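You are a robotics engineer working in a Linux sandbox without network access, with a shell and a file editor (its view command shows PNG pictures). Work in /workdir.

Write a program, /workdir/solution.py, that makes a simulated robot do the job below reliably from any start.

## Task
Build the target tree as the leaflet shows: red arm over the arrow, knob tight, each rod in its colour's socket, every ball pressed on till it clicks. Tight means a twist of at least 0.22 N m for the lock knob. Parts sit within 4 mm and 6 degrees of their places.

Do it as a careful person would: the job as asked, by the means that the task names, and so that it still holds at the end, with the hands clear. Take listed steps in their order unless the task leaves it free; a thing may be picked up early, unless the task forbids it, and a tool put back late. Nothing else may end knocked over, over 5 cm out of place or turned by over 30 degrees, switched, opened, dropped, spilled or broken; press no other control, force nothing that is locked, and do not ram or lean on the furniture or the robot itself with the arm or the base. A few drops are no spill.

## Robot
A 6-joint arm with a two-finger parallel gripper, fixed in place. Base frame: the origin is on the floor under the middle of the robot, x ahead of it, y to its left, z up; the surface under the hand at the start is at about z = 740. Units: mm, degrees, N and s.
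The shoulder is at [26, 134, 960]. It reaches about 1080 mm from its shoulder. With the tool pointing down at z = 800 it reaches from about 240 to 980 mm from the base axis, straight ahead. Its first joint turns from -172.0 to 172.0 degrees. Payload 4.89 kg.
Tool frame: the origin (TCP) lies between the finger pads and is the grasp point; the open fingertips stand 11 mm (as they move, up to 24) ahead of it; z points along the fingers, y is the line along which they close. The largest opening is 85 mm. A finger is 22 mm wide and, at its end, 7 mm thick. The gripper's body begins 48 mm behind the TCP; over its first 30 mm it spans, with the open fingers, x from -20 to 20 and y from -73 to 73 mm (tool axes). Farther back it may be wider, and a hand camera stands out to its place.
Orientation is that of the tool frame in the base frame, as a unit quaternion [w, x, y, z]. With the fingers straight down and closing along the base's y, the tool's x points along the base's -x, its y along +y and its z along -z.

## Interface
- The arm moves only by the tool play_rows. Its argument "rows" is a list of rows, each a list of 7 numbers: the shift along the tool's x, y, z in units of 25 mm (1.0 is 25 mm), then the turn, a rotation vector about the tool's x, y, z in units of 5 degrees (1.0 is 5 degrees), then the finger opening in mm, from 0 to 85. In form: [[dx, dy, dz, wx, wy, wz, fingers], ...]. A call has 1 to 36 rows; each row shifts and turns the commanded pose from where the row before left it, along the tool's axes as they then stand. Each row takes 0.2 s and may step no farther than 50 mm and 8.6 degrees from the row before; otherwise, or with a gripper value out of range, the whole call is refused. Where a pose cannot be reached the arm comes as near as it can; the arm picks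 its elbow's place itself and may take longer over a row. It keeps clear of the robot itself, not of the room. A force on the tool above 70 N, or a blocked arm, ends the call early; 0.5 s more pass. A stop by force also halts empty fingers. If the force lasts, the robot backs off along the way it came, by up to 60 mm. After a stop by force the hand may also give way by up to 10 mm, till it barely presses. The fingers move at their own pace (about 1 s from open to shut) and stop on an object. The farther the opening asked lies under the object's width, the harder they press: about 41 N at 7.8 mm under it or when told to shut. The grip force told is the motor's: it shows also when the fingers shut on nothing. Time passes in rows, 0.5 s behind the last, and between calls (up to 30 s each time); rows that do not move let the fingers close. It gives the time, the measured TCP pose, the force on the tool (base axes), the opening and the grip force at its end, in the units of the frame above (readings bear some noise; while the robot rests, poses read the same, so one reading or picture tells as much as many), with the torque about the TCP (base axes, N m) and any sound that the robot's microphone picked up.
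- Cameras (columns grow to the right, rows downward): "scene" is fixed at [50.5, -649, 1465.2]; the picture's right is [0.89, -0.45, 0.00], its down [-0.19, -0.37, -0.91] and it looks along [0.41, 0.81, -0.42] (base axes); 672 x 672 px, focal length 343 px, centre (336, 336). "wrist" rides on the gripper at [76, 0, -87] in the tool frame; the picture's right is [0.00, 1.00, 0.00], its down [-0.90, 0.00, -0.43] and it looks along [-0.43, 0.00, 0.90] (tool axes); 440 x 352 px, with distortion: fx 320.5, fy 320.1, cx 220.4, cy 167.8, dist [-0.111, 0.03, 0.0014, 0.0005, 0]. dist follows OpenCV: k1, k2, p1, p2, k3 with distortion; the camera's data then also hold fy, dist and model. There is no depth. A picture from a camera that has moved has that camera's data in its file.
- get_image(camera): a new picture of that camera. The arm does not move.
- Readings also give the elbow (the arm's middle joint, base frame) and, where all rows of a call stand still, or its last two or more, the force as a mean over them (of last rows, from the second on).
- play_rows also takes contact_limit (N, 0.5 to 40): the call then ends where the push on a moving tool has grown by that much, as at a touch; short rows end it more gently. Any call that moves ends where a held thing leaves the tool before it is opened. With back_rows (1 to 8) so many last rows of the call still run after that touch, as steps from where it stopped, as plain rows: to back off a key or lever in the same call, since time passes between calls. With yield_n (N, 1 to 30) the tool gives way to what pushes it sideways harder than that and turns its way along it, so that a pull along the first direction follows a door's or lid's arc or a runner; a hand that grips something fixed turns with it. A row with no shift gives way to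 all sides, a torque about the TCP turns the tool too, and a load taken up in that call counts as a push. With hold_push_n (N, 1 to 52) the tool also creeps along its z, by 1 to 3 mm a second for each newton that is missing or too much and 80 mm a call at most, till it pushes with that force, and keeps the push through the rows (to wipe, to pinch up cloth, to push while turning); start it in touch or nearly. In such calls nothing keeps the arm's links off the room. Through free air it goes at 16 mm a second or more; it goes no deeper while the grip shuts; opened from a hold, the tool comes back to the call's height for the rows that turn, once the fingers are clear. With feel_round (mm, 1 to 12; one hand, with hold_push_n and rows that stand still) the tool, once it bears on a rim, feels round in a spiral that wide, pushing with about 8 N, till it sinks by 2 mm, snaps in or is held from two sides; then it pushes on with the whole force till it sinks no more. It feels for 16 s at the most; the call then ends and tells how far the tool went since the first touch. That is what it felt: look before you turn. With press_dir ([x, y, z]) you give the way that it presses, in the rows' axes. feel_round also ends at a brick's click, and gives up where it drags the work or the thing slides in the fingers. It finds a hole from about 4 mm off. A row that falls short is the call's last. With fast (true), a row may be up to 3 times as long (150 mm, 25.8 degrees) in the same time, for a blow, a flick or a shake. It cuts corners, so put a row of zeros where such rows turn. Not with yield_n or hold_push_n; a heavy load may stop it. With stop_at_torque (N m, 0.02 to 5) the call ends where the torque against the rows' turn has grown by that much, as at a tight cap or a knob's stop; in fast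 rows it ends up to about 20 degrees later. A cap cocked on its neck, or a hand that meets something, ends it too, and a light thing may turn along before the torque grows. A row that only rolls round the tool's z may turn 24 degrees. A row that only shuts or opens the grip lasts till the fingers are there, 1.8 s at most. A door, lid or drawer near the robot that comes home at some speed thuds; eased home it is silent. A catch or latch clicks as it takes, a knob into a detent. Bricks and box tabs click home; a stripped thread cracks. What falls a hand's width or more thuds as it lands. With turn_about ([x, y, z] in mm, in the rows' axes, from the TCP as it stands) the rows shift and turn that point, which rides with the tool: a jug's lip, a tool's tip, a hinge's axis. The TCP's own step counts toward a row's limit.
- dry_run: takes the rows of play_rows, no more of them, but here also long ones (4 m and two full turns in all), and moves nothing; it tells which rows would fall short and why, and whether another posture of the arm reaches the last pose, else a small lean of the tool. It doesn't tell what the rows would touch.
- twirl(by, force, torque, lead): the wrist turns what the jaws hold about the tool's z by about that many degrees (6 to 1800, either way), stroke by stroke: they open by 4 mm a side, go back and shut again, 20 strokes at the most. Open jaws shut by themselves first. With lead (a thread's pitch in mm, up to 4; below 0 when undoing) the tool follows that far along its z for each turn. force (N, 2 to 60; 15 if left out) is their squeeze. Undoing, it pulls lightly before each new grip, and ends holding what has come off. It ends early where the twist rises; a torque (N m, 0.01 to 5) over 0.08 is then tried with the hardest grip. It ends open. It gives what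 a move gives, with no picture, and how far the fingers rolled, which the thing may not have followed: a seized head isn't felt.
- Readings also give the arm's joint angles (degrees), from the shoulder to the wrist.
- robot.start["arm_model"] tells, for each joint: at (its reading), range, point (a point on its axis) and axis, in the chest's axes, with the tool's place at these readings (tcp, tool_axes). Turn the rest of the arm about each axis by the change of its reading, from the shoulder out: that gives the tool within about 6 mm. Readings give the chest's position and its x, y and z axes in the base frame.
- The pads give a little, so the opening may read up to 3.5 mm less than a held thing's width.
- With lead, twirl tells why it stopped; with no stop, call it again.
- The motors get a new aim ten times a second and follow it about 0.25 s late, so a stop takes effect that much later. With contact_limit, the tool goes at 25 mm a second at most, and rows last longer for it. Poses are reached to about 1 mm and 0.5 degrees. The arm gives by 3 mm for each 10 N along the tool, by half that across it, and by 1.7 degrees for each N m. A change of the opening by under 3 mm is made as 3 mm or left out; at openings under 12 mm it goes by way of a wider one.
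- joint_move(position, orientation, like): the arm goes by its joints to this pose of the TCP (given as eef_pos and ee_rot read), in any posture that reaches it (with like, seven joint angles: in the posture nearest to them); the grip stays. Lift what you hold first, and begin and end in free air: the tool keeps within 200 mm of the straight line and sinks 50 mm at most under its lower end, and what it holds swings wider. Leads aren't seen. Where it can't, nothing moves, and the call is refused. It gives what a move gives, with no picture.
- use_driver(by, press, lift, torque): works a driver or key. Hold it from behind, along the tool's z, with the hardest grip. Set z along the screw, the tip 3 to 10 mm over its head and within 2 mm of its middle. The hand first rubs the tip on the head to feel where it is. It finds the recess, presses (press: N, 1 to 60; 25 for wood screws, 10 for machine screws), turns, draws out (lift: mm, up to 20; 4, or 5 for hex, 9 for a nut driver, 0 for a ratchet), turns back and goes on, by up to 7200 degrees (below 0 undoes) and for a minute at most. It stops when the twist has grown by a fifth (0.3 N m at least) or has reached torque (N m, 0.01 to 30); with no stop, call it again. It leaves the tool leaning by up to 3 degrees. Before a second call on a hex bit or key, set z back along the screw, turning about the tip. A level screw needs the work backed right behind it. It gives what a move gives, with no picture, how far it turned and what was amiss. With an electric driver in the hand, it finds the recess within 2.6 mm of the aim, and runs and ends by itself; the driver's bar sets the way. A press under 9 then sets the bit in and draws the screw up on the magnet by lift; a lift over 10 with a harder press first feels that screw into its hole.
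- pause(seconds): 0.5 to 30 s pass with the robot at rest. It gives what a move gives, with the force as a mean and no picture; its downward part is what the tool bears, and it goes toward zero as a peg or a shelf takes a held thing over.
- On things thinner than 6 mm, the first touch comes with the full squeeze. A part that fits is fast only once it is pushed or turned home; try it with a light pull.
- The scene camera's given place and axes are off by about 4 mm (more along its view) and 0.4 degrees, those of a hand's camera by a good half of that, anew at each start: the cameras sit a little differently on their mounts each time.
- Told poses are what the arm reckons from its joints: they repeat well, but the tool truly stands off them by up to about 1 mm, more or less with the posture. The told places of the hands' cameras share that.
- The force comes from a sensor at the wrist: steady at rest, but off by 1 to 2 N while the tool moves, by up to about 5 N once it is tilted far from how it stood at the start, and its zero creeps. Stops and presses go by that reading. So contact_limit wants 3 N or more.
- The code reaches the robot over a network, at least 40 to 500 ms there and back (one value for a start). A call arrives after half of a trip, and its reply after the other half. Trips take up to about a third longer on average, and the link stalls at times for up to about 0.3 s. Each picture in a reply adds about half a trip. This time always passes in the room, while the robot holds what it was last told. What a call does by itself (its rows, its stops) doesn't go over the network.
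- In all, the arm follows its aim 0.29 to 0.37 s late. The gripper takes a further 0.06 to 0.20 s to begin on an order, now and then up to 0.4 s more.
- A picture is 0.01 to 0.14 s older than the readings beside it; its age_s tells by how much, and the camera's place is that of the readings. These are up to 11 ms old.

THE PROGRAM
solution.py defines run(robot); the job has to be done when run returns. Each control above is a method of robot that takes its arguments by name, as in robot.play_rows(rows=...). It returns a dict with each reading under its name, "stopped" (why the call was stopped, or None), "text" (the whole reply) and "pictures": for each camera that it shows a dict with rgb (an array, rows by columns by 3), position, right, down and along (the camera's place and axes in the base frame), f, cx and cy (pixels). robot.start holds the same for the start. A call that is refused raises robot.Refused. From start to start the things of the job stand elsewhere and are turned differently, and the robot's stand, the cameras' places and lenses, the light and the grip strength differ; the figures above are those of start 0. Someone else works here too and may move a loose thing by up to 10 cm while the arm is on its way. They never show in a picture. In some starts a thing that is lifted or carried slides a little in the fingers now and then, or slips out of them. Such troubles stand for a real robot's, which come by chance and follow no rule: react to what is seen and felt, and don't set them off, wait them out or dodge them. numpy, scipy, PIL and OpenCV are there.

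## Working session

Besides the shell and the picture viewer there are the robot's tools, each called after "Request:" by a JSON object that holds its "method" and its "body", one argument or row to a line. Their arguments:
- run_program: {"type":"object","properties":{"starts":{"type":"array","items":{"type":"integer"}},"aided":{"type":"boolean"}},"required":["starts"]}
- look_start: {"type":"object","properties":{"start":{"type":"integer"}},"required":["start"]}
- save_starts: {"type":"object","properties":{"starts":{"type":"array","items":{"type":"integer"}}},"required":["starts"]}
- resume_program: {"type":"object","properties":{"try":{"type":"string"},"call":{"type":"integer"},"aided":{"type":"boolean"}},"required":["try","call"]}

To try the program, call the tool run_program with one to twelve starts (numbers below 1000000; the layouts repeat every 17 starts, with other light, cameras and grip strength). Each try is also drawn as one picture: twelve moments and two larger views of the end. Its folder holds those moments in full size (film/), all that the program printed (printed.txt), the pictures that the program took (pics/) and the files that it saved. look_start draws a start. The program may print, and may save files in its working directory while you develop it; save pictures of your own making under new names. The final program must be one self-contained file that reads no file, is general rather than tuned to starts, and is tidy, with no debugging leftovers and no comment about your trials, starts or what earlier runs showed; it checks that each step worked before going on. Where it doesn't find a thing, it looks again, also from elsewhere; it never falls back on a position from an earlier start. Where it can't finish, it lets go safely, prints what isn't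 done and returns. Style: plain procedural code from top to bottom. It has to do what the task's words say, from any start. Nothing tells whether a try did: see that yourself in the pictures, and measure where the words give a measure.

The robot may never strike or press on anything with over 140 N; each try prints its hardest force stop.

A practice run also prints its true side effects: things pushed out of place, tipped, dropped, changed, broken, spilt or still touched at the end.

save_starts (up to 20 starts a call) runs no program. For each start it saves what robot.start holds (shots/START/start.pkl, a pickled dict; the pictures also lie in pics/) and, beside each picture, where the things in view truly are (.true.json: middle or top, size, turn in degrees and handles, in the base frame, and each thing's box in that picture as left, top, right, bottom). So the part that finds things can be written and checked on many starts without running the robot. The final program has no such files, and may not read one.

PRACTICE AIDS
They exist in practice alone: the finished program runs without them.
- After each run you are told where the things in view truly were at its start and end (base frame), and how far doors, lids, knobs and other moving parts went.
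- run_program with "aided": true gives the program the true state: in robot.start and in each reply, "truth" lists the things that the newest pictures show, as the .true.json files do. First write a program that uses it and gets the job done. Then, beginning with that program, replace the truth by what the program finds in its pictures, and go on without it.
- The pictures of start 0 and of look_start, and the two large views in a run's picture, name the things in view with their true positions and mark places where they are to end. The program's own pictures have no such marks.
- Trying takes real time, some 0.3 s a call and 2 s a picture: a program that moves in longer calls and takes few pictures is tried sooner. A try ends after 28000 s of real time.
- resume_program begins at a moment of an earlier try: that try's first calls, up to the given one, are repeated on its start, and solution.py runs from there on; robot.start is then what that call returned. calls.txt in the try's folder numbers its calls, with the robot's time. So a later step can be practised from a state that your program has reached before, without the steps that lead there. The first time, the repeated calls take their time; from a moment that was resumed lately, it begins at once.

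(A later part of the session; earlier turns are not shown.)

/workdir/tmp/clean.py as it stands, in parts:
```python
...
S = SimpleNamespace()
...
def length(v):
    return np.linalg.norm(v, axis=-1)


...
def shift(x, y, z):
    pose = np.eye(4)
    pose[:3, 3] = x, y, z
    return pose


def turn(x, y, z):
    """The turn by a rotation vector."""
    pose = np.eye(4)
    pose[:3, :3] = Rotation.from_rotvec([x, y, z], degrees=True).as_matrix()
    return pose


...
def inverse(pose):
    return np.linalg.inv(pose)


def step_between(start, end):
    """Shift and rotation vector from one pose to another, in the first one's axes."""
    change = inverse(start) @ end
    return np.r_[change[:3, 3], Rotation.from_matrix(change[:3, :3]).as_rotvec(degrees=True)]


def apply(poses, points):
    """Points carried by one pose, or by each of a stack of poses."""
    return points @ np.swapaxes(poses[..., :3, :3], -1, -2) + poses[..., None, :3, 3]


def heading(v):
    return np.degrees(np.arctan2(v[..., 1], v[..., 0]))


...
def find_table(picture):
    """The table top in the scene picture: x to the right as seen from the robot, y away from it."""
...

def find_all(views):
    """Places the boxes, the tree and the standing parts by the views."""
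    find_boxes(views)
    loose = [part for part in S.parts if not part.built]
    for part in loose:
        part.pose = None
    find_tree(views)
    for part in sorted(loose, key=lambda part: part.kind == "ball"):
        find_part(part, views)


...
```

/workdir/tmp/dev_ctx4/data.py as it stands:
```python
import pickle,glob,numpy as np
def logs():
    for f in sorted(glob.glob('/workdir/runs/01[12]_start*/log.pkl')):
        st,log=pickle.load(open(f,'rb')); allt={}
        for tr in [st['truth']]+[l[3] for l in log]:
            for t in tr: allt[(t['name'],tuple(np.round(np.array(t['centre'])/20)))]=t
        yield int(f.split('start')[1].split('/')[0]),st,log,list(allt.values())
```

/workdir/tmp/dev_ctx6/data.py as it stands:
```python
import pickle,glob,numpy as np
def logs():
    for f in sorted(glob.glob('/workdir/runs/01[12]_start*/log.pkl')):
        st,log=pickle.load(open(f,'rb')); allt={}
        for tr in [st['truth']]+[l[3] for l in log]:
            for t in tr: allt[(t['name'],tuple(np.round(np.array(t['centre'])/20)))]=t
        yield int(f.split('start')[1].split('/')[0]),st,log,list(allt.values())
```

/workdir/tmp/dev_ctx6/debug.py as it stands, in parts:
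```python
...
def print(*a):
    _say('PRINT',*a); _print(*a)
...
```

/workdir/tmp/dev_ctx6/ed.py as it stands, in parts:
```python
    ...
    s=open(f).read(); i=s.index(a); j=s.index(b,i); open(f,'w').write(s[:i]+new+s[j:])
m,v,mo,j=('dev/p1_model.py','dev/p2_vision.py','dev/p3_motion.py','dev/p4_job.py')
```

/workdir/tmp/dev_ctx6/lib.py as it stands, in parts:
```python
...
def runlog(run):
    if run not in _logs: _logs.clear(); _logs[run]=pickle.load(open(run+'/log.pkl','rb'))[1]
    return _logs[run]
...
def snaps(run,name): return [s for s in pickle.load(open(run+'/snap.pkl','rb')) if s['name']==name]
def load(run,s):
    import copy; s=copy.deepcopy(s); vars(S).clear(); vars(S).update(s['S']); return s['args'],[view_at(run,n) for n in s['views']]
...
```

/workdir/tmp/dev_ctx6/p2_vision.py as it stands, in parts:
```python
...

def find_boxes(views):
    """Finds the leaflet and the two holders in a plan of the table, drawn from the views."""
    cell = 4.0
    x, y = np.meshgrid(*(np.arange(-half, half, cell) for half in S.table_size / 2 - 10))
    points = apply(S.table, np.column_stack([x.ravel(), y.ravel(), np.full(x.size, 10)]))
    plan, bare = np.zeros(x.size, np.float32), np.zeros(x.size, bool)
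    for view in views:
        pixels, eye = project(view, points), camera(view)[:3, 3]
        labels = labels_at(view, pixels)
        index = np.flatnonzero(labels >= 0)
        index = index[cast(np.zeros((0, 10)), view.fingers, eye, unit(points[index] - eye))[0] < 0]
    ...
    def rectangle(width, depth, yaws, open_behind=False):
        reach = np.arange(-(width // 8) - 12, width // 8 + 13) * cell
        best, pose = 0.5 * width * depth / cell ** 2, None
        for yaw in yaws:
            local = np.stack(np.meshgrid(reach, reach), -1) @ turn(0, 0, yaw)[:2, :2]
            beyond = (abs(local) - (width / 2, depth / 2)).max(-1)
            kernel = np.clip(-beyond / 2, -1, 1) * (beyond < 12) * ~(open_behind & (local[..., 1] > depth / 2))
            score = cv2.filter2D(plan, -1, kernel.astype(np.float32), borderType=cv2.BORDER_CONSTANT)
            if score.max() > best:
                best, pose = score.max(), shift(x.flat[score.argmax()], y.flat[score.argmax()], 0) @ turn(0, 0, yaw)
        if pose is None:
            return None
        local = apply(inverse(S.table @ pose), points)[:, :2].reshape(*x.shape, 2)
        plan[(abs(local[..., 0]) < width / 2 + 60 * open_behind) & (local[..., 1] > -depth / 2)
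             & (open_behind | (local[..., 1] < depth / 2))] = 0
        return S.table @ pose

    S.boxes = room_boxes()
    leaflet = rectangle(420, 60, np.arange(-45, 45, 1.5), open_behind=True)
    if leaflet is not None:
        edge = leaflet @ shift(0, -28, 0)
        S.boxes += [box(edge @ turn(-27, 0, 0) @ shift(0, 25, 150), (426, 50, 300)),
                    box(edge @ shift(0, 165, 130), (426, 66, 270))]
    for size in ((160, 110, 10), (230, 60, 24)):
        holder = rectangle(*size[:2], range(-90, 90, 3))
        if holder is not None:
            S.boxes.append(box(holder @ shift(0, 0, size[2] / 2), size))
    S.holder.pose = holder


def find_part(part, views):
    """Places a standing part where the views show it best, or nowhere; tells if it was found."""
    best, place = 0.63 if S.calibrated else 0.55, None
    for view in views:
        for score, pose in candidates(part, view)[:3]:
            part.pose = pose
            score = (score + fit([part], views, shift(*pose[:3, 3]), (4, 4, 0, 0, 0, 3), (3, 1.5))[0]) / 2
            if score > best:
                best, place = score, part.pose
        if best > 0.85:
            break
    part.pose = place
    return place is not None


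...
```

View /workdir/runs/024_start92/film.png

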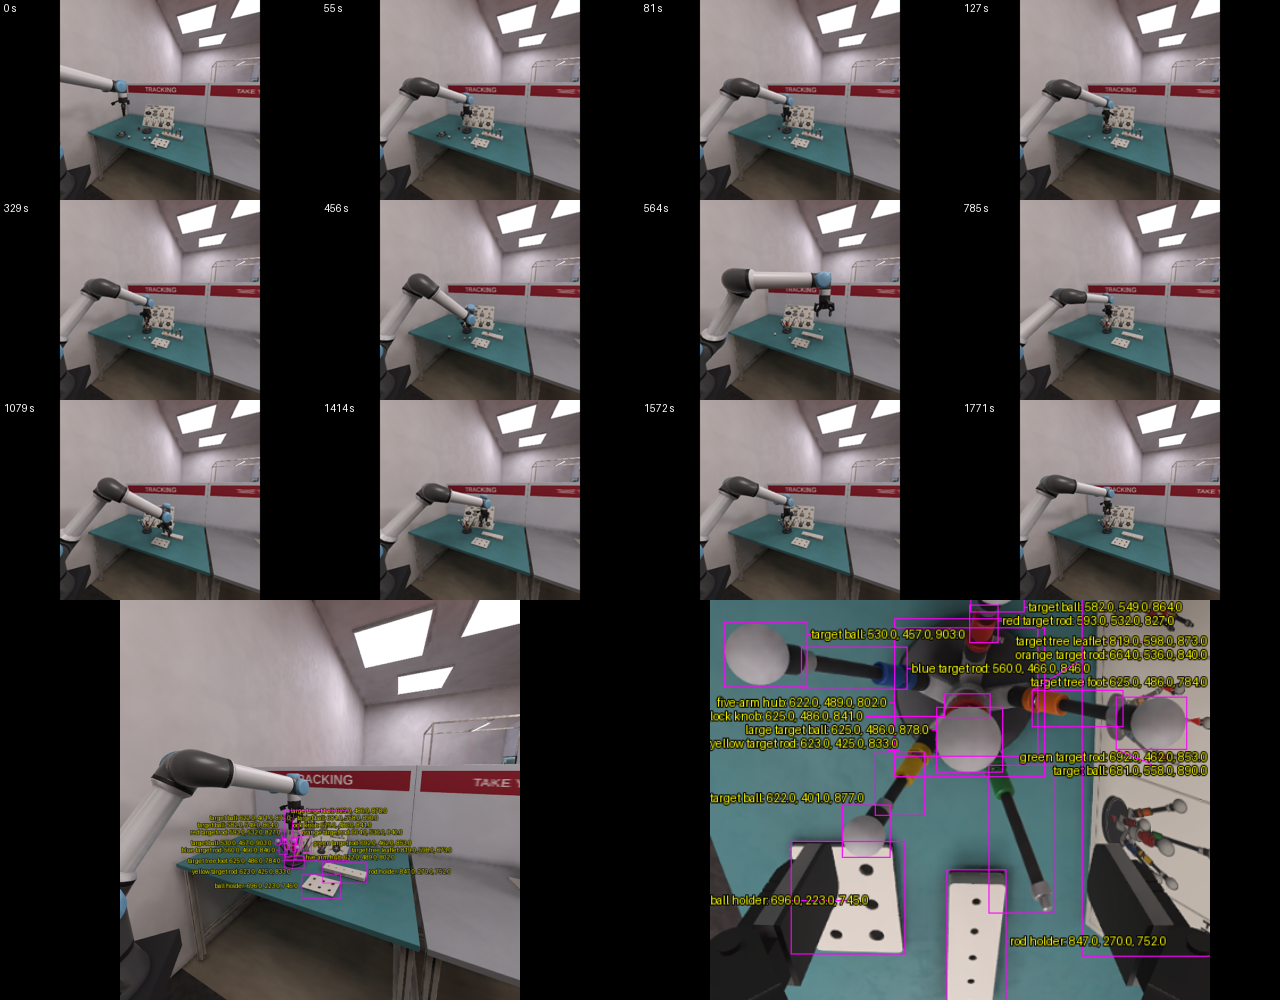

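```bash
cd /workdir && cat dev/x_drop2.py; grep -h -B1 "slipped out" runs/01[4-9]_*/debug.txt runs/02*/debug.txt | grep -v '^--' | paste - - | grep -i "ball" | cut -c1-230
```

```text
# ======== recovery test: lets go of parts on the way, once each
_rng=np.random.default_rng(); _dropped=set(); _P=dict(hub=0.6,knob=0.6,ball=0.15,rod=0.3); ATTEMPTS=6
_travel=travel
def travel(goal):
    p=S.held
    if p and p.name not in _dropped:
        _dropped.add(p.name)
        if _rng.random()<_P[p.kind]:
            steps,last=[],S.tool
            for leg in find_way(goal):
                for pose in leg: steps.append(step_between(last,pose)); last=pose
            k=min(int(_rng.random()**1.5*12),len(steps)); steps=steps[:k]+[STILL]*4
            rows=[[*map(float,np.asarray(s)/(25,25,25,5,5,5)),0.0 if i<k else p.widths[-1]+20.0] for i,s in enumerate(steps)]
            S.robot.play_rows(rows=rows); _say('DROP',p.name,k); _print('[drop]',p.name)
            S.held,p.pose,S.spilt,S.opening=None,None,True,p.widths[-1]+20.0; play([STILL]); raise Trouble('dropped')
    _travel(goal)
  #147 line_up 1  t 440.3 [565.1, 490.4, 907.5] F [-0.7, 0.6, -0.8] o 0.0 seat[-19.9  25.2  23. ] mean force: [-0.47, 0.59, -0.76]	PRINT the large ball slipped out of the fingers
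  #648 line_up 1  t 1445.6 [580.0, 381.7, 951.0] F [-0.8, 1.7, -2.9] o 0.0 seat[-0.1 -0.5 43.6] mean force: [-0.76, 1.54, -2.84]	PRINT the ball for the blue rod slipped out of the fingers
  #713 line_up 1  t 1563.9 [568.9, 585.4, 963.6] F [-0.6, -1.1, 0.6] o 0.0 seat[-29.8 -17.3  24.7] mean force: [-0.63, -1.19, 0.71]	PRINT the ball for the green rod slipped out of the fingers
  #157 line_up 1  t 444.8 [538.8, 331.5, 926.9] F [-0.4, 0.2, 0.0] o 0.0 seat[-0.2 -0.8 42.8] mean force: [-0.39, 0.03, -0.13]	PRINT the large ball slipped out of the fingers
  #594 line_up 1  t 1234.8 [656.0, 245.3, 921.3] F [0.9, -0.6, -0.2] o 0.0 seat[ 33.  -18.1  41.7] mean force: [0.93, -0.73, -0.2]	PRINT the ball for the orange rod slipped out of the fingers
  #160 line_up 1  t 472.0 [562.6, 350.3, 910.6] F [-0.3, 0.8, -0.9] o 0.0 seat[ 21.7 -23.   25.5] mean force: [-0.26, 0.43, -0.72]	PRINT the large ball slipped out of the fingers
  #211 line_up 1  t 555.9 [616.1, 466.9, 929.4] F [0.0, -1.0, 0.0] o 0.0 seat[ 0.1  1.8 44. ] mean force: [-0.15, -1.19, 0.02]	PRINT the large ball slipped out of the fingers
  #489 line_up 1  t 1129.2 [864.4, 426.9, 828.1] F [-0.8, 0.6, 0.7] o 0.0  mean force: [-0.81, 0.67, 0.63]	PRINT the ball for the red rod slipped out of the fingers
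  #553 line_up 1  t 1256.0 [648.4, 410.7, 875.6] F [-0.5, 0.2, 0.1] o 0.0 seat[ 58.2 -18.3  14.5] mean force: [-0.5, 0.15, 0.09]	PRINT the ball for the yellow rod slipped out of the fingers
  #436 line_up 1  t 1022.5 [463.5, 226.9, 948.1] F [0.5, 0.1, 0.0] o 0.0  mean force: [0.41, 0.01, 0.16]	PRINT the ball for the red rod slipped out of the fingers
  #693 line_up 1  t 1751.5 [629.4, 312.8, 828.7] F [1.1, 0.1, 0.3] o 0.0  mean force: [1.12, 0.17, 0.44]	PRINT the ball for the red rod slipped out of the fingers
  #757 line_up 1  t 1885.9 [568.1, 331.4, 947.8] F [0.1, 1.0, -0.1] o 0.0  mean force: [0.14, 1.13, -0.03]	PRINT the ball for the yellow rod slipped out of the fingers
  #874 line_up 1  t 2150.5 [482.3, 278.9, 880.6] F [1.2, -2.2, 3.3] o 0.0  mean force: [1.23, -2.23, 3.34]	PRINT the ball for the green rod slipped out of the fingers
  #83 line_up 1  t 310.7 [506.4, 320.7, 926.8] F [0.2, 0.3, 0.3] o 0.0 seat[-0.1  0.1 42.8] mean force: [0.09, 0.56, 0.13]	PRINT the large ball slipped out of the fingers
  #620 line_up 1  t 1390.6 [933.9, 207.6, 887.4] F [-0.4, 1.4, -0.1] o 0.0  mean force: [-0.34, 1.45, -0.4]	PRINT the ball for the green rod slipped out of the fingers
  #544 line_up 1  t 1305.7 [474.7, 446.0, 934.7] F [-0.3, -0.1, -0.1] o 0.0  mean force: [-0.21, -0.05, -0.13]	PRINT the ball for the orange rod slipped out of the fingers
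  #151 line_up 1  t 496.9 [682.5, 345.4, 844.2] F [-0.4, 0.3, -0.2] o 0.0  mean force: [-0.48, 0.34, -0.3]	PRINT the large ball slipped out of the fingers
  #497 line_up 1  t 1238.6 [598.1, 231.7, 839.5] F [-0.9, -0.1, -0.2] o 0.0  mean force: [-0.87, 0.01, -0.26]	PRINT the ball for the blue rod slipped out of the fingers
  #541 travel 36  t 1166.9 [306.4, 569.6, 816.2] F [1.0, 0.2, -0.3] o 0.0  stopped in row 33: the held thing left the tool; the commanded pose is now the measured one	PRINT the ball for the blue rod slipped out of the fingers
  #227 travel 21  t 559.5 [410.6, 371.3, 911.8] F [-1.2, 0.0, -1.5] o 0.0 seat[ 0.2 -0.5 43.2] heard: thud | stopped in row 21: the held thing left the tool; the commanded pose is now the measured one	PRINT the ball for the red ro
  #263 travel 13  t 598.6 [422.4, 390.7, 828.5] F [0.6, -0.2, -0.4] o 0.0  stopped in row 4: the held thing left the tool; the commanded pose is now the measured one	PRINT the ball for the yellow rod slipped out of the fingers
```

```bash
cd /workdir && cat > tmp/drops.py <<'EOF'
exec(open('dev/lib.py').read())
import re,os
for run in sorted(glob.glob('runs/01[4-9]_*')+glob.glob('runs/02[0-2]_*')):
    if not os.path.exists(run+'/debug.txt'): continue
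    L=open(run+'/debug.txt').read().split('\n'); ev=[]
    for i,l in enumerate(L):
        if l.startswith('DROP') or ('left the tool' in l and not any(x.startswith('DROP') for x in L[max(i-3,0):i+3])):
            k=i if not l.startswith('DROP') else i-1
            m=re.match(r'\s+#(\d+)',L[k])
            name=l[5:] if l.startswith('DROP') else 'NAT '+L[i+1][10:34]
            if m: ev.append((int(m.group(1)),name))
    ev=[e for e in ev if 'ball' in e[1] or 'NAT' in e[1]]
    if not ev: continue
    start,log=pickle.load(open(run+'/log.pkl','rb'))
    S.shoulder=np.array([60,0,960.]); find_table(start['pictures']['scene'])
    for n,name in ev:
        r=log[n-1][2]; p=np.array(r['eef_pos']); rows=np.array(log[n-1][1]['rows'])
        sp=length(rows[:,:3])*25
        key='large' if 'large' in name else 'target ball' if 'ball' in name else 'hub' if 'hub' in name else 'knob' if 'knob' in name else name.split()[1]+' target rod'
        def balls(ls): return [np.array(t['centre']) for l in ls for t in (l[2].get('truth') or []) if key in t['name'] and (key=='large' or 'large' not in t['name'])]
        before=balls(log[:n-1]); after=balls(log[n:n+26])
        new=[b for b in after if all(length(b-a)>6 for a in before) and length(b-p)>0]
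        q=new[-1] if new else None
        tp=apply(inverse(S.table),p[None])[0]
        print(run[5:],n,name[:28],'h %.0f edge %.0f'%(p[2]-740,tp[1]+S.table_size[1]/2),'rows',len(rows),'last speeds',(sp[sp>0][-2:]*5).round(),'->',None if q is None else ('%.0f mm, z %.0f'%(length((q-p)[:2]),q[2])))
EOF
OMP_NUM_THREADS=1 python3 tmp/drops.py; grep -h "left the tool" runs/01[4-9]_*/debug.txt runs/02*/debug.txt | cut -c1-150
```

```text
014_start20 186 NAT orange rod slipped out o h 340 edge 100 rows 7 last speeds [184. 184.] -> 51 mm, z 751
016_start25 146 large ball 1 6 h 168 edge 277 rows 5 last speeds [187. 187.] -> 248 mm, z 755
016_start25 647 ball for the blue rod 3 7 h 211 edge 210 rows 7 last speeds [121. 121.] -> 122 mm, z 751
016_start25 712 ball for the green rod 13 18 h 224 edge 346 rows 17 last speeds [194. 194.] -> 420 mm, z 751
016_start26 122 NAT lock knob slipped out of h 62 edge 100 rows 5 last speeds [40. 40.] -> 291 mm, z 14
016_start27 156 large ball 3 5 h 187 edge 155 rows 7 last speeds [192. 192.] -> 175 mm, z 756
016_start27 593 ball for the orange rod 3 8 h 182 edge 179 rows 7 last speeds [179. 179.] -> 48 mm, z 751
016_start28 159 large ball 1 6 h 170 edge 150 rows 5 last speeds [183. 183.] -> 49 mm, z 755
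016_start29 210 large ball 10 13 h 189 edge 301 rows 14 last speeds [199. 199.] -> 153 mm, z 757
017_start34 488 ball for the red rod 1 h 88 edge 387 rows 5 last speeds [174.] -> 2 mm, z 756
017_start34 552 ball for the yellow rod 3 h 136 edge 224 rows 7 last speeds [125.  99.] -> 44 mm, z 755
017_start36 435 ball for the red rod 6 h 208 edge 130 rows 10 last speeds [197. 197.] -> 75 mm, z 751
017_start37 193 NAT lock knob slipped out of h 76 edge 115 rows 16 last speeds [110. 110.] -> 11 mm, z 764
017_start37 325 NAT green rod slipped out of h 56 edge 33 rows 4 last speeds [50. 50.] -> 25 mm, z 746
017_start37 591 NAT red rod slipped out of t h 126 edge 183 rows 4 last speeds [] -> 124 mm, z 747
017_start37 692 ball for the red rod 1 h 89 edge 147 rows 5 last speeds [176.] -> 99 mm, z 751
017_start37 756 ball for the yellow rod 9 h 208 edge 116 rows 13 last speeds [193. 193.] -> 45 mm, z 751
017_start37 873 ball for the green rod 11 h 141 edge 18 rows 15 last speeds [59. 59.] -> 51 mm, z 751
017_start38 82 large ball 6 h 187 edge 163 rows 10 last speeds [169. 169.] -> 163 mm, z 756
017_start38 619 ball for the green rod 3 h 147 edge 385 rows 7 last speeds [189. 189.] -> 76 mm, z 751
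017_start40 39 NAT hub slipped out of the f h 99 edge 284 rows 18 last speeds [80. 80.] -> 45 mm, z 757
017_start40 543 ball for the orange rod 15 h 195 edge 157 rows 19 last speeds [200. 200.] -> 53 mm, z 751
017_start41 150 large ball 2 h 104 edge 272 rows 6 last speeds [100. 173.] -> 98 mm, z 758
017_start41 496 ball for the blue rod 2 h 100 edge 131 rows 6 last speeds [187. 187.] -> 251 mm, z 11
018_start42 137 large ball 0 h 67 edge 353 rows 4 last speeds [] -> None
018_start42 408 NAT red rod slipped out of t h 111 edge 168 rows 4 last speeds [] -> 128 mm, z 747
018_start42 472 ball for the red rod 0 h 68 edge 125 rows 4 last speeds [] -> None
018_start42 536 ball for the yellow rod 11 h 186 edge 348 rows 15 last speeds [194. 194.] -> 78 mm, z 751
018_start42 600 ball for the orange rod 16 h 200 edge 219 rows 20 last speeds [187. 150.] -> 129 mm, z 751
018_start42 664 ball for the blue rod 7 h 148 edge 200 rows 11 last speeds [72. 72.] -> 247 mm, z 751
018_start43 380 ball for the orange rod 7 h 106 edge 213 rows 11 last speeds [42. 42.] -> 3 mm, z 766
018_start43 444 ball for the blue rod 7 h 208 edge 142 rows 11 last speeds [187. 187.] -> 14 mm, z 761
018_start44 515 ball for the blue rod 4 h 152 edge 288 rows 8 last speeds [189. 198.] -> 2 mm, z 780
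018_start45 205 large ball 3 h 135 edge 169 rows 7 last speeds [125. 182.] -> 56 mm, z 777
018_start47 159 NAT lock knob slipped out of h 62 edge 251 rows 18 last speeds [58. 58.] -> 94 mm, z 754
018_start48 38 NAT hub slipped out of the f h 70 edge 151 rows 5 last speeds [40. 40.] -> None
018_start48 182 large ball 11 h 172 edge 293 rows 15 last speeds [199. 199.] -> 32 mm, z 758
018_start49 127 large ball 11 h 187 edge 309 rows 15 last speeds [187. 187.] -> 11 mm, z 879
019_start60 39 NAT hub slipped out of the f h 101 edge 283 rows 25 last speeds [48. 48.] -> None
019_start60 109 NAT lock knob slipped out of h 64 edge 166 rows 4 last speeds [50. 50.] -> 66 mm, z 754
020_start66 383 ball for the yellow rod 8 h 207 edge 331 rows 12 last speeds [173. 173.] -> 91 mm, z 751
020_start67 201 large ball 6 h 148 edge 204 rows 10 last speeds [191. 191.] -> 72 mm, z 756
020_start67 459 ball for the yellow rod 0 h 69 edge 116 rows 4 last speeds [] -> None
020_start68 420 ball for the blue rod 1 h 82 edge 168 rows 5 last speeds [188.] -> 86 mm, z 751
020_start69 58 NAT lock knob slipped out of h 129 edge 180 rows 16 last speeds [100. 100.] -> 24 mm, z 764
020_start69 312 NAT red rod slipped out of t h 128 edge 176 rows 4 last speeds [] -> 26 mm, z 747
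020_start70 342 ball for the red rod 10 h 208 edge 177 rows 14 last speeds [151. 151.] -> 242 mm, z 751
020_start70 411 ball for the yellow rod 10 h 183 edge 142 rows 14 last speeds [192. 192.] -> 117 mm, z 751
020_start70 503 ball for the blue rod 7 h 76 edge 51 rows 11 last speeds [127. 127.] -> 59 mm, z 751
020_start70 541 NAT ball for the blue rod sl h 76 edge 234 rows 36 last speeds [51. 51.] -> 145 mm, z 751
020_start71 38 NAT hub slipped out of the f h 64 edge 239 rows 4 last speeds [50. 50.] -> None
020_start71 291 large ball 8 h 153 edge 149 rows 12 last speeds [196. 196.] -> 49 mm, z 756
020_start71 575 ball for the blue rod 0 h 68 edge 78 rows 4 last speeds [] -> 424 mm, z 11
022_start74 203 large ball 0 h 67 edge 159 rows 4 last speeds [] -> 93 mm, z 756
022_start76 286 ball for the yellow rod 0 h 68 edge 81 rows 4 last speeds [] -> 18 mm, z 751
022_start76 377 ball for the blue rod 7 h 179 edge 152 rows 11 last speeds [186. 186.] -> 149 mm, z 751
022_start77 176 large ball 1 h 76 edge 110 rows 5 last speeds [194.] -> 24 mm, z 756
022_start80 515 ball for the blue rod 0 h 67 edge 150 rows 4 last speeds [] -> None
022_start80 579 ball for the green rod 4 h 99 edge 99 rows 8 last speeds [137. 189.] -> 78 mm, z 751
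022_start81 343 ball for the red rod 6 h 122 edge 193 rows 10 last speeds [125.  28.] -> 81 mm, z 751
022_start81 459 ball for the blue rod 0 h 68 edge 39 rows 4 last speeds [] -> None
022_start82 157 NAT blue rod slipped out of  h 166 edge 319 rows 17 last speeds [188. 188.] -> 131 mm, z 747
  #186 travel 7  t 507.3 [659.3, 210.9, 1080.2] F [0.4, 0.4, -0.1] o 0.0  heard: thud | stopped in row 5: the held thing left the tool; the commanded 
  #122 straight 5 {'contact_limit': 12} t 226.7 [416.6, 431.3, 801.7] F [-0.2, 1.0, 0.7] o 0.0  stopped in row 5: the held thing left the tool; the co
  #193 travel 16  t 437.0 [271.4, 633.8, 815.8] F [-0.4, 0.5, 0.0] o 0.0  stopped in row 1: the held thing left the tool; the commanded pose is now th
  #282 line_up 16  t 778.5 [572.1, 348.0, 924.4] F [-1.6, 0.3, 0.8] o 0.0  heard: thud | stopped in row 10: the held thing left the tool; the commande
  #325 straight 4 {'contact_limit': 12} t 876.5 [492.7, 289.4, 796.3] F [-2.3, 1.1, 1.0] o 0.0  stopped in row 4: the held thing left the tool; the co
  #591 press 4 {'hold_push_n': 8, 'feel_round': 3} t 1519.4 [586.0, 409.0, 866.4] F [1.0, -2.2, 2.9] o 0.0 seat[ 2.7 -2.2 13.5] mean force: [4.74, -2.
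  #39 travel 18  t 94.8 [482.5, 619.6, 838.7] F [0.3, -0.2, -0.8] o 0.0  stopped in row 5: the held thing left the tool; the commanded pose is now the
  #408 press 4 {'hold_push_n': 8, 'feel_round': 3} t 1042.4 [457.2, 435.1, 851.2] F [0.8, 1.2, 0.2] o 0.0 seat[ 2.1 -1.3 16.1] mean force: [-2.58, -1.
  #159 travel 18  t 344.8 [450.3, 612.6, 802.0] F [-0.1, -0.8, -1.5] o 0.0  stopped in row 8: the held thing left the tool; the commanded pose is now 
  #38 straight 5 {'contact_limit': 12} t 78.2 [390.0, 589.5, 809.8] F [0.2, -0.3, -0.4] o 0.0  stopped in row 5: the held thing left the tool; the com
  #39 travel 25  t 82.3 [512.3, 539.5, 841.3] F [0.1, -0.2, -0.2] o 0.0  stopped in row 4: the held thing left the tool; the commanded pose is now the
  #109 straight 4 {'contact_limit': 12} t 222.3 [438.8, 447.7, 804.3] F [0.7, -0.9, -0.3] o 13.9  stopped in row 4: the held thing left the tool; the 
  #58 travel 16  t 115.6 [515.0, 517.3, 869.0] F [-1.0, -0.1, 0.4] o 0.0  stopped in row 11: the held thing left the tool; the commanded pose is now t
  #312 press 4 {'hold_push_n': 8, 'feel_round': 3} t 770.0 [513.0, 513.6, 867.6] F [1.3, -1.3, -5.0] o 0.0 seat[-2.1 -0.5 16.6] mean force: [-2.06, 0.
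  #541 travel 36  t 1166.9 [306.4, 569.6, 816.2] F [1.0, 0.2, -0.3] o 0.0  stopped in row 33: the held thing left the tool; the commanded pose is now 
  #38 straight 4 {'contact_limit': 12} t 74.2 [389.2, 677.3, 804.1] F [0.0, -0.4, -0.3] o 0.0  stopped in row 3: the held thing left the tool; the com
  #157 travel 17  t 447.7 [718.1, 509.9, 905.8] F [-0.1, 0.2, 1.7] o 0.0  stopped in row 14: the held thing left the tool; the commanded pose is now t
  #227 travel 21  t 559.5 [410.6, 371.3, 911.8] F [-1.2, 0.0, -1.5] o 0.0 seat[ 0.2 -0.5 43.2] heard: thud | stopped in row 21: the held thing left th
  #263 travel 13  t 598.6 [422.4, 390.7, 828.5] F [0.6, -0.2, -0.4] o 0.0  stopped in row 4: the held thing left the tool; the commanded pose is now t
```

```bash
cd /workdir && grep -h -A1 "^FIND_FALLEN" runs/020*/debug.txt runs/022*/debug.txt runs/019*/debug.txt | grep -v '^--' | paste - - | python3 -c "
import sys,re,collections
d=collections.defaultdict(list)
for l in sys.stdin:
    k='ball' if 'ball' in l.split('\t')[0] else 'rod' if 'rod' in l.split('\t')[0] else l.split('\t')[0][12:]
    m=re.search(r\"\('([\d.]+)'\",l); e=re.search(r'err\[([^\]]*)\]',l)
    if not m or float(m.group(1))<0.3: continue
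    err=max(abs(float(x)) for x in e.group(1).split()) if e else 99
    d[k,err<8].append(float(m.group(1)))
for k in sorted(d): print(k,sorted(d[k]))
"; grep -c . runs/022_start75/debug.txt; n=$(grep -n "PRINT the hand touched" runs/022_start75/debug.txt | head -1 | cut -d: -f1); sed -n "$((n-12)),$((n+1))p" runs/022_start75/debug.txt | cut -c1-260
```

```text
('ball', False) [0.5, 0.53, 0.8]
('ball', True) [0.73, 0.76, 0.77, 0.77, 0.77, 0.78, 0.79, 0.79, 0.8, 0.8, 0.81, 0.82, 0.82, 0.82, 0.83, 0.83, 0.84, 0.84, 0.84, 0.84, 0.84, 0.86, 0.87, 0.87, 0.87, 0.88, 0.89, 0.9, 0.9, 0.9, 0.9, 0.9, 0.91, 0.91, 0.91, 0.91, 0.91, 0.91, 0.92, 0.92, 0.92, 0.92, 0.92, 0.93, 0.93, 0.93, 0.93, 0.93, 0.93, 0.93, 0.93, 0.93, 0.93, 0.94, 0.94, 0.94, 0.94, 0.94, 0.94, 0.95, 0.95, 0.95, 0.95, 0.95, 0.95, 0.95, 0.95, 0.95, 0.96, 0.96, 0.96, 0.96, 0.96, 0.96, 0.96, 0.97, 0.97, 0.97, 0.97, 0.97, 0.97, 0.97, 0.97, 0.97, 0.97, 0.97, 0.97, 0.98, 0.98, 0.98, 0.98, 0.99, 0.99, 0.99, 0.99, 0.99, 0.99, 0.99, 0.99, 0.99, 0.99, 0.99, 0.99, 0.99, 0.99, 0.99, 0.99, 0.99, 0.99, 0.99, 0.99, 0.99, 1.0, 1.0, 1.0, 1.0, 1.0, 1.0, 1.0, 1.0]
('hub', True) [0.79, 0.8, 0.81, 0.83, 0.85, 0.85, 0.86, 0.86, 0.86, 0.87, 0.88, 0.88, 0.88, 0.89, 0.9, 0.91]
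('lock knob', True) [0.7, 0.7, 0.72, 0.72, 0.73, 0.73, 0.74, 0.74, 0.74, 0.75, 0.75, 0.76, 0.76, 0.77, 0.78, 0.8, 0.84, 0.84, 0.86, 0.87, 0.88, 0.88, 0.89, 0.89, 0.89, 0.89, 0.89, 0.89, 0.9, 0.9, 0.9, 0.9, 0.9, 0.91, 0.92, 0.92, 0.92, 0.92, 0.93, 0.93, 0.94]
('rod', True) [0.56, 0.6, 0.64, 0.64, 0.65, 0.65, 0.66, 0.66, 0.66, 0.66, 0.66, 0.67, 0.67, 0.67, 0.67, 0.67, 0.68, 0.68, 0.68, 0.68, 0.69, 0.69, 0.69, 0.69, 0.69, 0.69, 0.69, 0.69, 0.69, 0.7, 0.7, 0.7, 0.7, 0.7, 0.71, 0.71, 0.71, 0.72, 0.72, 0.72, 0.73, 0.73, 0.73, 0.73, 0.73, 0.74, 0.74, 0.74, 0.74, 0.74, 0.74, 0.74, 0.74, 0.75, 0.75, 0.75, 0.75, 0.75, 0.75, 0.75, 0.75, 0.75, 0.75, 0.76, 0.76, 0.76, 0.76, 0.76, 0.76, 0.76, 0.76, 0.77, 0.77, 0.77, 0.77, 0.77, 0.77, 0.77, 0.77, 0.77, 0.77, 0.78, 0.78, 0.78, 0.78, 0.78, 0.78, 0.79, 0.79, 0.79, 0.79, 0.79, 0.79, 0.8, 0.8, 0.8, 0.8, 0.8, 0.8, 0.8, 0.81, 0.81, 0.81, 0.81, 0.81, 0.81, 0.81, 0.82, 0.82, 0.82, 0.82, 0.82, 0.82, 0.82, 0.82, 0.82, 0.82, 0.82, 0.82, 0.82, 0.83, 0.83, 0.83, 0.83, 0.83, 0.83, 0.83, 0.84, 0.84, 0.84, 0.84, 0.84, 0.84, 0.84, 0.85, 0.85, 0.85, 0.85, 0.85, 0.85, 0.85, 0.85, 0.85, 0.85, 0.86, 0.86, 0.86, 0.86, 0.86, 0.87, 0.87, 0.87, 0.87, 0.87, 0.87, 0.87, 0.87, 0.87, 0.87, 0.88, 0.88, 0.88, 0.88, 0.88, 0.88, 0.88, 0.88, 0.88, 0.89, 0.89, 0.89, 0.89, 0.89, 0.89, 0.89, 0.89, 0.89, 0.89, 0.9, 0.9, 0.9, 0.9, 0.9, 0.9, 0.9, 0.9, 0.9, 0.9, 0.9, 0.9, 0.9, 0.9, 0.9, 0.91, 0.91, 0.91, 0.91, 0.91, 0.91, 0.92, 0.92, 0.92, 0.92, 0.92, 0.93, 0.93, 0.93, 0.93, 0.93, 0.94, 0.94, 0.94, 0.94, 0.95]
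714
  #231 travel 11  t 667.5 [809.9, 191.6, 847.0] F [0.7, 0.4, 0.2] o 85.1  
SIGHTINGS orange rod
    sightings 0.0s [[809.0, 192.0, 748.0], [883.0, 237.0, 752.0], [914.0, 200.0, 752.0]]
FIND_FALLEN orange rod
    find_fallen 2.8s ('0.72', array([808.5, 192. , 748. ]), 'err[ 0.4 -0.6 -0.5] tilt 91.1/92')
PLAN_GRASP orange rod
    plan_grasp 3.1s ('lean -50 h47 bite -2 o30', 'roll 139 tilt 41', 'seat')
PICK orange rod
  #233 travel 12  t 677.1 [745.0, 132.4, 829.7] F [1.7, 1.0, 2.8] o 30.4  
    fit #234 grip orange rod 0.80/170 [ 0.7  0.3 -0.  -0.   0.   0.1] err[ 1.2 -0.3 -0.5] tilt 91.1/92
  #235 straight 1  t 679.0 [750.1, 136.8, 823.8] F [1.2, 0.6, 2.4] o 30.4  
  #236 straight 4 {'contact_limit': 8} t 683.2 [785.8, 169.3, 768.3] F [2.0, 0.8, 2.9] o 30.4  stopped in row 4: CONTACT
PRINT the hand touched something on its way to the orange rod
  #237 straight 6 {'contact_limit': 15} t 685.8 [785.5, 169.1, 807.9] F [0.9, 0.9, 1.9] o 30.4  
```

```bash
cd /workdir && grep -n "PRINT\|plan_grasp\|CONTACT" runs/022_start75/debug.txt | tail -32 | cut -c1-200; cat tmp/v.py; python3 tmp/v.py 022_75:228,230,232,234
```

```text
281:PRINT the hand touched something on its way to the orange rod
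320:    plan_grasp 0.2s ('lean -0 h39 bite 12 o30', 'roll 10 tilt 0', 'seat')
341:  #287 straight 15 {'contact_limit': 4} t 803.8 [623.9, 422.0, 842.0] F [-0.1, -0.7, 2.3] o 14.0 seat[-0.5  0.2  1.2] stopped in row 15: CONTACT
356:    plan_grasp 6.3s ('lean -50 h47 bite -2 o30', 'roll 139 tilt 41', 'seat')
361:  #302 straight 4 {'contact_limit': 8} t 841.7 [786.5, 169.4, 768.1] F [1.3, 1.7, 3.1] o 30.4  stopped in row 4: CONTACT
362:PRINT the hand touched something on its way to the orange rod
394:    plan_grasp 3.6s ('lean -50 h47 bite -2 o30', 'roll 139 tilt 41', 'seat')
399:  #339 straight 4 {'contact_limit': 8} t 936.1 [786.0, 170.1, 768.4] F [1.1, 0.9, 2.9] o 30.1  stopped in row 4: CONTACT
400:PRINT the hand touched something on its way to the orange rod
439:    plan_grasp 0.1s ('lean 0 h39 bite 12 o30', 'roll 4 tilt 0', 'seat')
454:PRINT dropped
486:    plan_grasp 0.1s ('lean -0 h39 bite 12 o30', 'roll -3 tilt 0', 'seat')
504:  #432 straight 15 {'contact_limit': 4} t 1161.0 [589.5, 538.1, 842.3] F [2.8, 2.3, -0.2] o 14.0 seat[0.5 0.1 0.6] stopped in row 15: CONTACT
519:    plan_grasp 4.0s ('lean -50 h47 bite -2 o30', 'roll 139 tilt 41', 'seat')
524:  #447 straight 4 {'contact_limit': 8} t 1199.0 [786.2, 169.5, 768.3] F [1.1, 0.5, 2.7] o 30.4  stopped in row 4: CONTACT
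525:PRINT the hand touched something on its way to the orange rod
557:    plan_grasp 3.1s ('lean -50 h47 bite -2 o30', 'roll 139 tilt 41', 'seat')
562:  #484 straight 4 {'contact_limit': 8} t 1292.5 [786.7, 169.7, 768.4] F [1.2, 0.8, 2.6] o 30.4  stopped in row 4: CONTACT
563:PRINT the hand touched something on its way to the orange rod
593:    plan_grasp 3.0s ('lean -50 h47 bite -2 o30', 'roll 139 tilt 41', 'seat')
598:  #517 straight 4 {'contact_limit': 8} t 1380.6 [786.7, 169.4, 768.5] F [1.0, 0.8, 2.8] o 30.1  stopped in row 4: CONTACT
599:PRINT the hand touched something on its way to the orange rod
631:    plan_grasp 3.1s ('lean -50 h47 bite -2 o30', 'roll 139 tilt 41', 'seat')
636:  #554 straight 4 {'contact_limit': 8} t 1477.7 [786.3, 169.6, 768.3] F [1.7, 1.3, 3.4] o 29.5  stopped in row 4: CONTACT
637:PRINT the hand touched something on its way to the orange rod
667:    plan_grasp 2.9s ('lean -50 h47 bite -2 o30', 'roll 139 tilt 41', 'seat')
672:  #587 straight 4 {'contact_limit': 8} t 1564.9 [785.2, 169.4, 768.3] F [1.9, 1.0, 3.3] o 30.4  stopped in row 4: CONTACT
673:PRINT the hand touched something on its way to the orange rod
705:    plan_grasp 3.2s ('lean -50 h47 bite -2 o30', 'roll 139 tilt 41', 'seat')
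710:  #624 straight 4 {'contact_limit': 8} t 1657.9 [785.4, 169.2, 768.3] F [1.3, 0.7, 2.9] o 30.1  stopped in row 4: CONTACT
711:PRINT the hand touched something on its way to the orange rod
714:PRINT Not done: orange rod, ball for the red rod, ball for the yellow rod, ball for the orange rod, ball for the blue rod, ball for the green rod
exec(open('/workdir/dev/lib.py').read())
ims=[]
def pic(run,n):
    p=runlog(run)[n-1][2]['pictures']['wrist']; return label(cv2.imdecode(p['rgb'],1).copy(),run[-7:]+' #%d'%n)
for a in sys.argv[1:]:
    r,ns=a.split(':')
    for n in ns.split(','): ims.append(pic('/workdir/runs/'+r.replace('_','_start'),int(n)))
grid(ims,min(len(ims),4))
```

View /workdir/tmp/m.png

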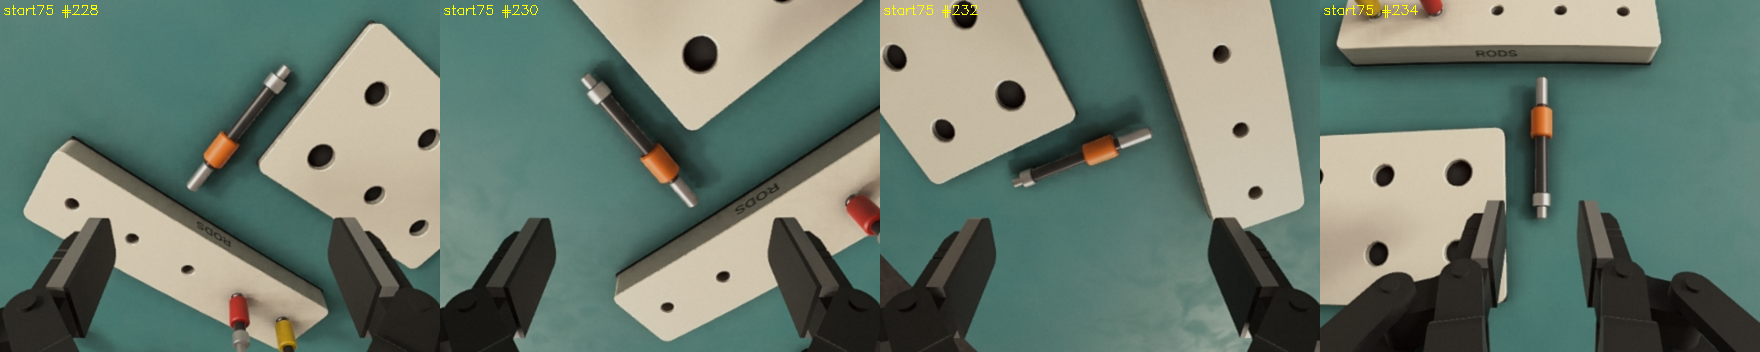

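```bash
cd /workdir && cat > tmp/hb.py <<'EOF'
exec(open('dev/lib.py').read())
for run in sorted(glob.glob('runs/022_*')+glob.glob('runs/020_*'))[:20]:
    try: sn=snaps(run,'plan_grasp')
    except Exception as e: continue
    if not sn: continue
    out=[]
    for s in sn[::max(len(sn)//4,1)][:4]:
        tr=[t for l in runlog(run)[:s['n']] for t in (l[2].get('truth') or [])]
        o=''
        for name,h in (('ball holder',5),('rod holder',12)):
            t=[t for t in tr if t['name']==name][-1]; b=[b for b in s['S']['boxes'][4:] if b.half[2]==h]
            if not b: o+=' none'; continue
            T=shift(*t['centre'])@turn(0,0,t['yaw']); d=step_between(T,b[0].pose)
            o+=' (%.0f %.0f %.0f°)'%(d[0],d[1],(heading((inverse(T)@b[0].pose)[:3,0])+90)%180-90)
        out.append(o)
    print(run[5:],' |'.join(out))
EOF
OMP_NUM_THREADS=1 python3 tmp/hb.py
```

```text
020_start63  (-0 -2 -4°) (3 -1 -1°) | (-0 2 2°) (-1 3 -1°) | (-0 2 2°) (-1 3 -1°) | (-0 2 2°) (-1 3 -1°)
020_start64  (3 -3 -2°) (2 1 -0°) | (3 -3 -2°) (2 1 -0°) | (3 -3 -2°) (2 1 -0°) | (3 -3 -2°) (2 1 -0°)
020_start65  (-1 -0 3°) (-1 0 -1°) | (-1 -0 3°) (-2 4 2°) | (-1 -0 -3°) (-1 0 -1°) | (-1 -0 -3°) (-1 0 -1°)
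020_start66  (1 -1 1°) (1 -1 -0°) | (1 -1 1°) (1 3 -0°) | (-3 -1 1°) (-3 -1 -0°) | (1 -1 -0°) (1 3 -0°)
020_start67  (0 -1 -3°) (-2 2 1°) | (0 -1 -3°) (-2 2 1°) | (0 -1 3°) (-2 2 1°) | (0 3 3°) (-1 3 1°)
020_start68  (-1 -1 3°) (3 3 1°) | (-1 -1 3°) (3 3 1°) | (-1 -1 3°) (3 3 1°) | (-1 -1 3°) (2 4 1°)
020_start69  (-1 -1 3°) (0 2 -1°) | (-1 -1 3°) (0 2 -1°) | (-1 -1 3°) (0 2 -1°) | (-1 -1 3°) (0 2 -1°)
020_start70  (2 -2 -3°) (-1 2 -1°) | (2 2 3°) (-1 2 -1°) | (2 -2 3°) (2 1 -1°) | (2 -2 3°) (2 1 -1°)
020_start71  (2 2 3°) (4 2 1°) | (2 2 3°) (4 2 1°) | (2 2 3°) (5 3 1°) | (2 2 3°) (5 3 1°)
020_start72  (3 -1 -3°) (-0 2 -1°) | (3 -1 -3°) (-0 2 -1°) | (3 -1 -3°) (-0 2 -1°) | (-1 -2 -3°) (-0 2 -1°)
022_start74  (4 1 -3°) (4 3 1°) | (4 1 -3°) (4 3 -2°) | (4 1 -3°) (4 3 -2°) | (4 1 -3°) (4 3 -2°)
022_start75  (1 -3 2°) (1 5 -1°) | (1 -3 2°) (1 5 -1°) | (1 1 2°) (1 5 -1°) | (1 1 2°) (1 5 -1°)
022_start76  (0 -1 3°) (0 4 -0°) | (0 -1 3°) (0 4 -0°) | (0 -1 -3°) (1 3 -0°) | (0 -1 3°) (1 3 -0°)
022_start77  (3 1 -3°) (4 -0 -1°) | (3 1 3°) (4 4 2°) | (3 1 3°) (4 4 2°) | (3 1 3°) (4 4 2°)
022_start78  (-1 -3 -3°) (1 -2 -1°) | (-1 1 3°) (1 -2 -1°) | (-1 1 3°) (1 -2 -1°) | (-1 1 3°) (1 -2 -1°)
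022_start79  (-0 -3 -3°) (0 1 0°) | (-0 -3 -3°) (0 1 0°) | (-0 -3 -3°) (0 1 0°) | (-0 -3 -3°) (1 1 0°)
022_start80  (-1 1 -3°) (0 3 0°) | (-1 1 -3°) (0 3 0°) | (-1 1 -3°) (0 3 0°) | (-1 1 -3°) (-0 -6 1°)
022_start81  (-1 -0 -3°) (-1 2 2°) | (-1 -0 -3°) (-1 2 -1°) | (-1 -0 -3°) (3 3 -1°) | (-1 -0 -3°) (-1 3 -1°)
022_start82  (1 -1 3°) (-0 -0 -1°) | (1 -1 3°) (-0 -0 -1°) | (1 -1 3°) (1 -1 -1°) | (1 -1 -3°) (1 -0 -1°)
```

```bash
cd /workdir && cp -r dev tmp/dev_ctx7a && cat > tmp/hb2.py <<'EOF'
exec(open('dev/lib.py').read())
src=open('dev/p2_vision.py').read(); src=src[src.index('def find_boxes'):src.index('def find_part')]
variants={'old':src,
 'soft':src.replace('-beyond / 2','-beyond / 6').replace('range(-90, 90, 3)','np.arange(-90, 90, 1.5)').replace('best, pose = 0.5 *','best, pose = 0.4 *'),
 'small':src.replace('-beyond / 2','-(beyond+2) / 4').replace('range(-90, 90, 3)','np.arange(-90, 90, 1.5)').replace('best, pose = 0.5 *','best, pose = 0.4 *'),
 'cell3':src.replace('-beyond / 2','-(beyond+1.5) / 3').replace('range(-90, 90, 3)','np.arange(-90, 90, 1.5)').replace('cell = 4.0','cell = 3.0').replace('(width // 8) - 12, width // 8 + 13','(width // 6) - 16, width // 6 + 17'),
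}
E={k:[] for k in variants}; Tm={k:0 for k in variants}
for run in sorted(glob.glob('runs/022_*')+glob.glob('runs/020_*')):
    sn=snaps(run,'find_all')
    if len(sn)<3: continue
    s=sn[2]; a,vs=load(run,s)
    tr=[t for l in runlog(run)[:s['n']] for t in (l[2].get('truth') or [])]
    for k,code in variants.items():
        exec(code); t0=time.time(); find_boxes(vs); Tm[k]+=time.time()-t0; e=[]
        for name,h in (('ball holder',5),('rod holder',12)):
            t=[t for t in tr if t['name']==name][-1]; b=[b for b in S.boxes[4:] if b.half[2]==h]
            if not b: e+=[99,99,99]; continue
            T=shift(*t['centre'])@turn(0,0,t['yaw']); d=step_between(T,b[0].pose)
            e+=[d[0],d[1],(heading((inverse(T)@b[0].pose)[:3,0])+90)%180-90]
        E[k].append(e)
for k in E: e=np.array(E[k]); print(k,'mean',e.mean(0),'rms',np.sqrt((e**2).mean(0)),'max',abs(e).max(0),'%.1fs'%(Tm[k]/len(e)))
EOF
OMP_NUM_THREADS=1 python3 tmp/hb2.py
```

```text
old mean [ 0.68 -0.45  0.01  0.76  2.21 -0.31] rms [1.8  1.7  2.84 1.92 2.7  0.99] max [3.63 3.34 3.53 4.1  4.81 2.08] 0.7s
soft mean [ 0.68 -0.66 -0.31  0.57  2.42  0.01] rms [1.8  1.72 1.39 2.01 2.73 0.49] max [3.63 3.34 2.03 4.1  4.81 0.96] 1.0s
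small mean [ 0.68 -0.45 -0.39  0.73  2.21 -0.23] rms [1.8  1.7  1.39 1.89 2.71 0.7 ] max [3.63 3.34 2.03 4.1  4.81 1.91] 1.0s
cell3 mean [ 0.68 -0.13  0.01  0.84  2.24  0.16] rms [1.92 1.17 0.34 2.01 2.58 0.87] max [4.42 2.67 0.81 4.1  5.81 1.69] 1.7s
```

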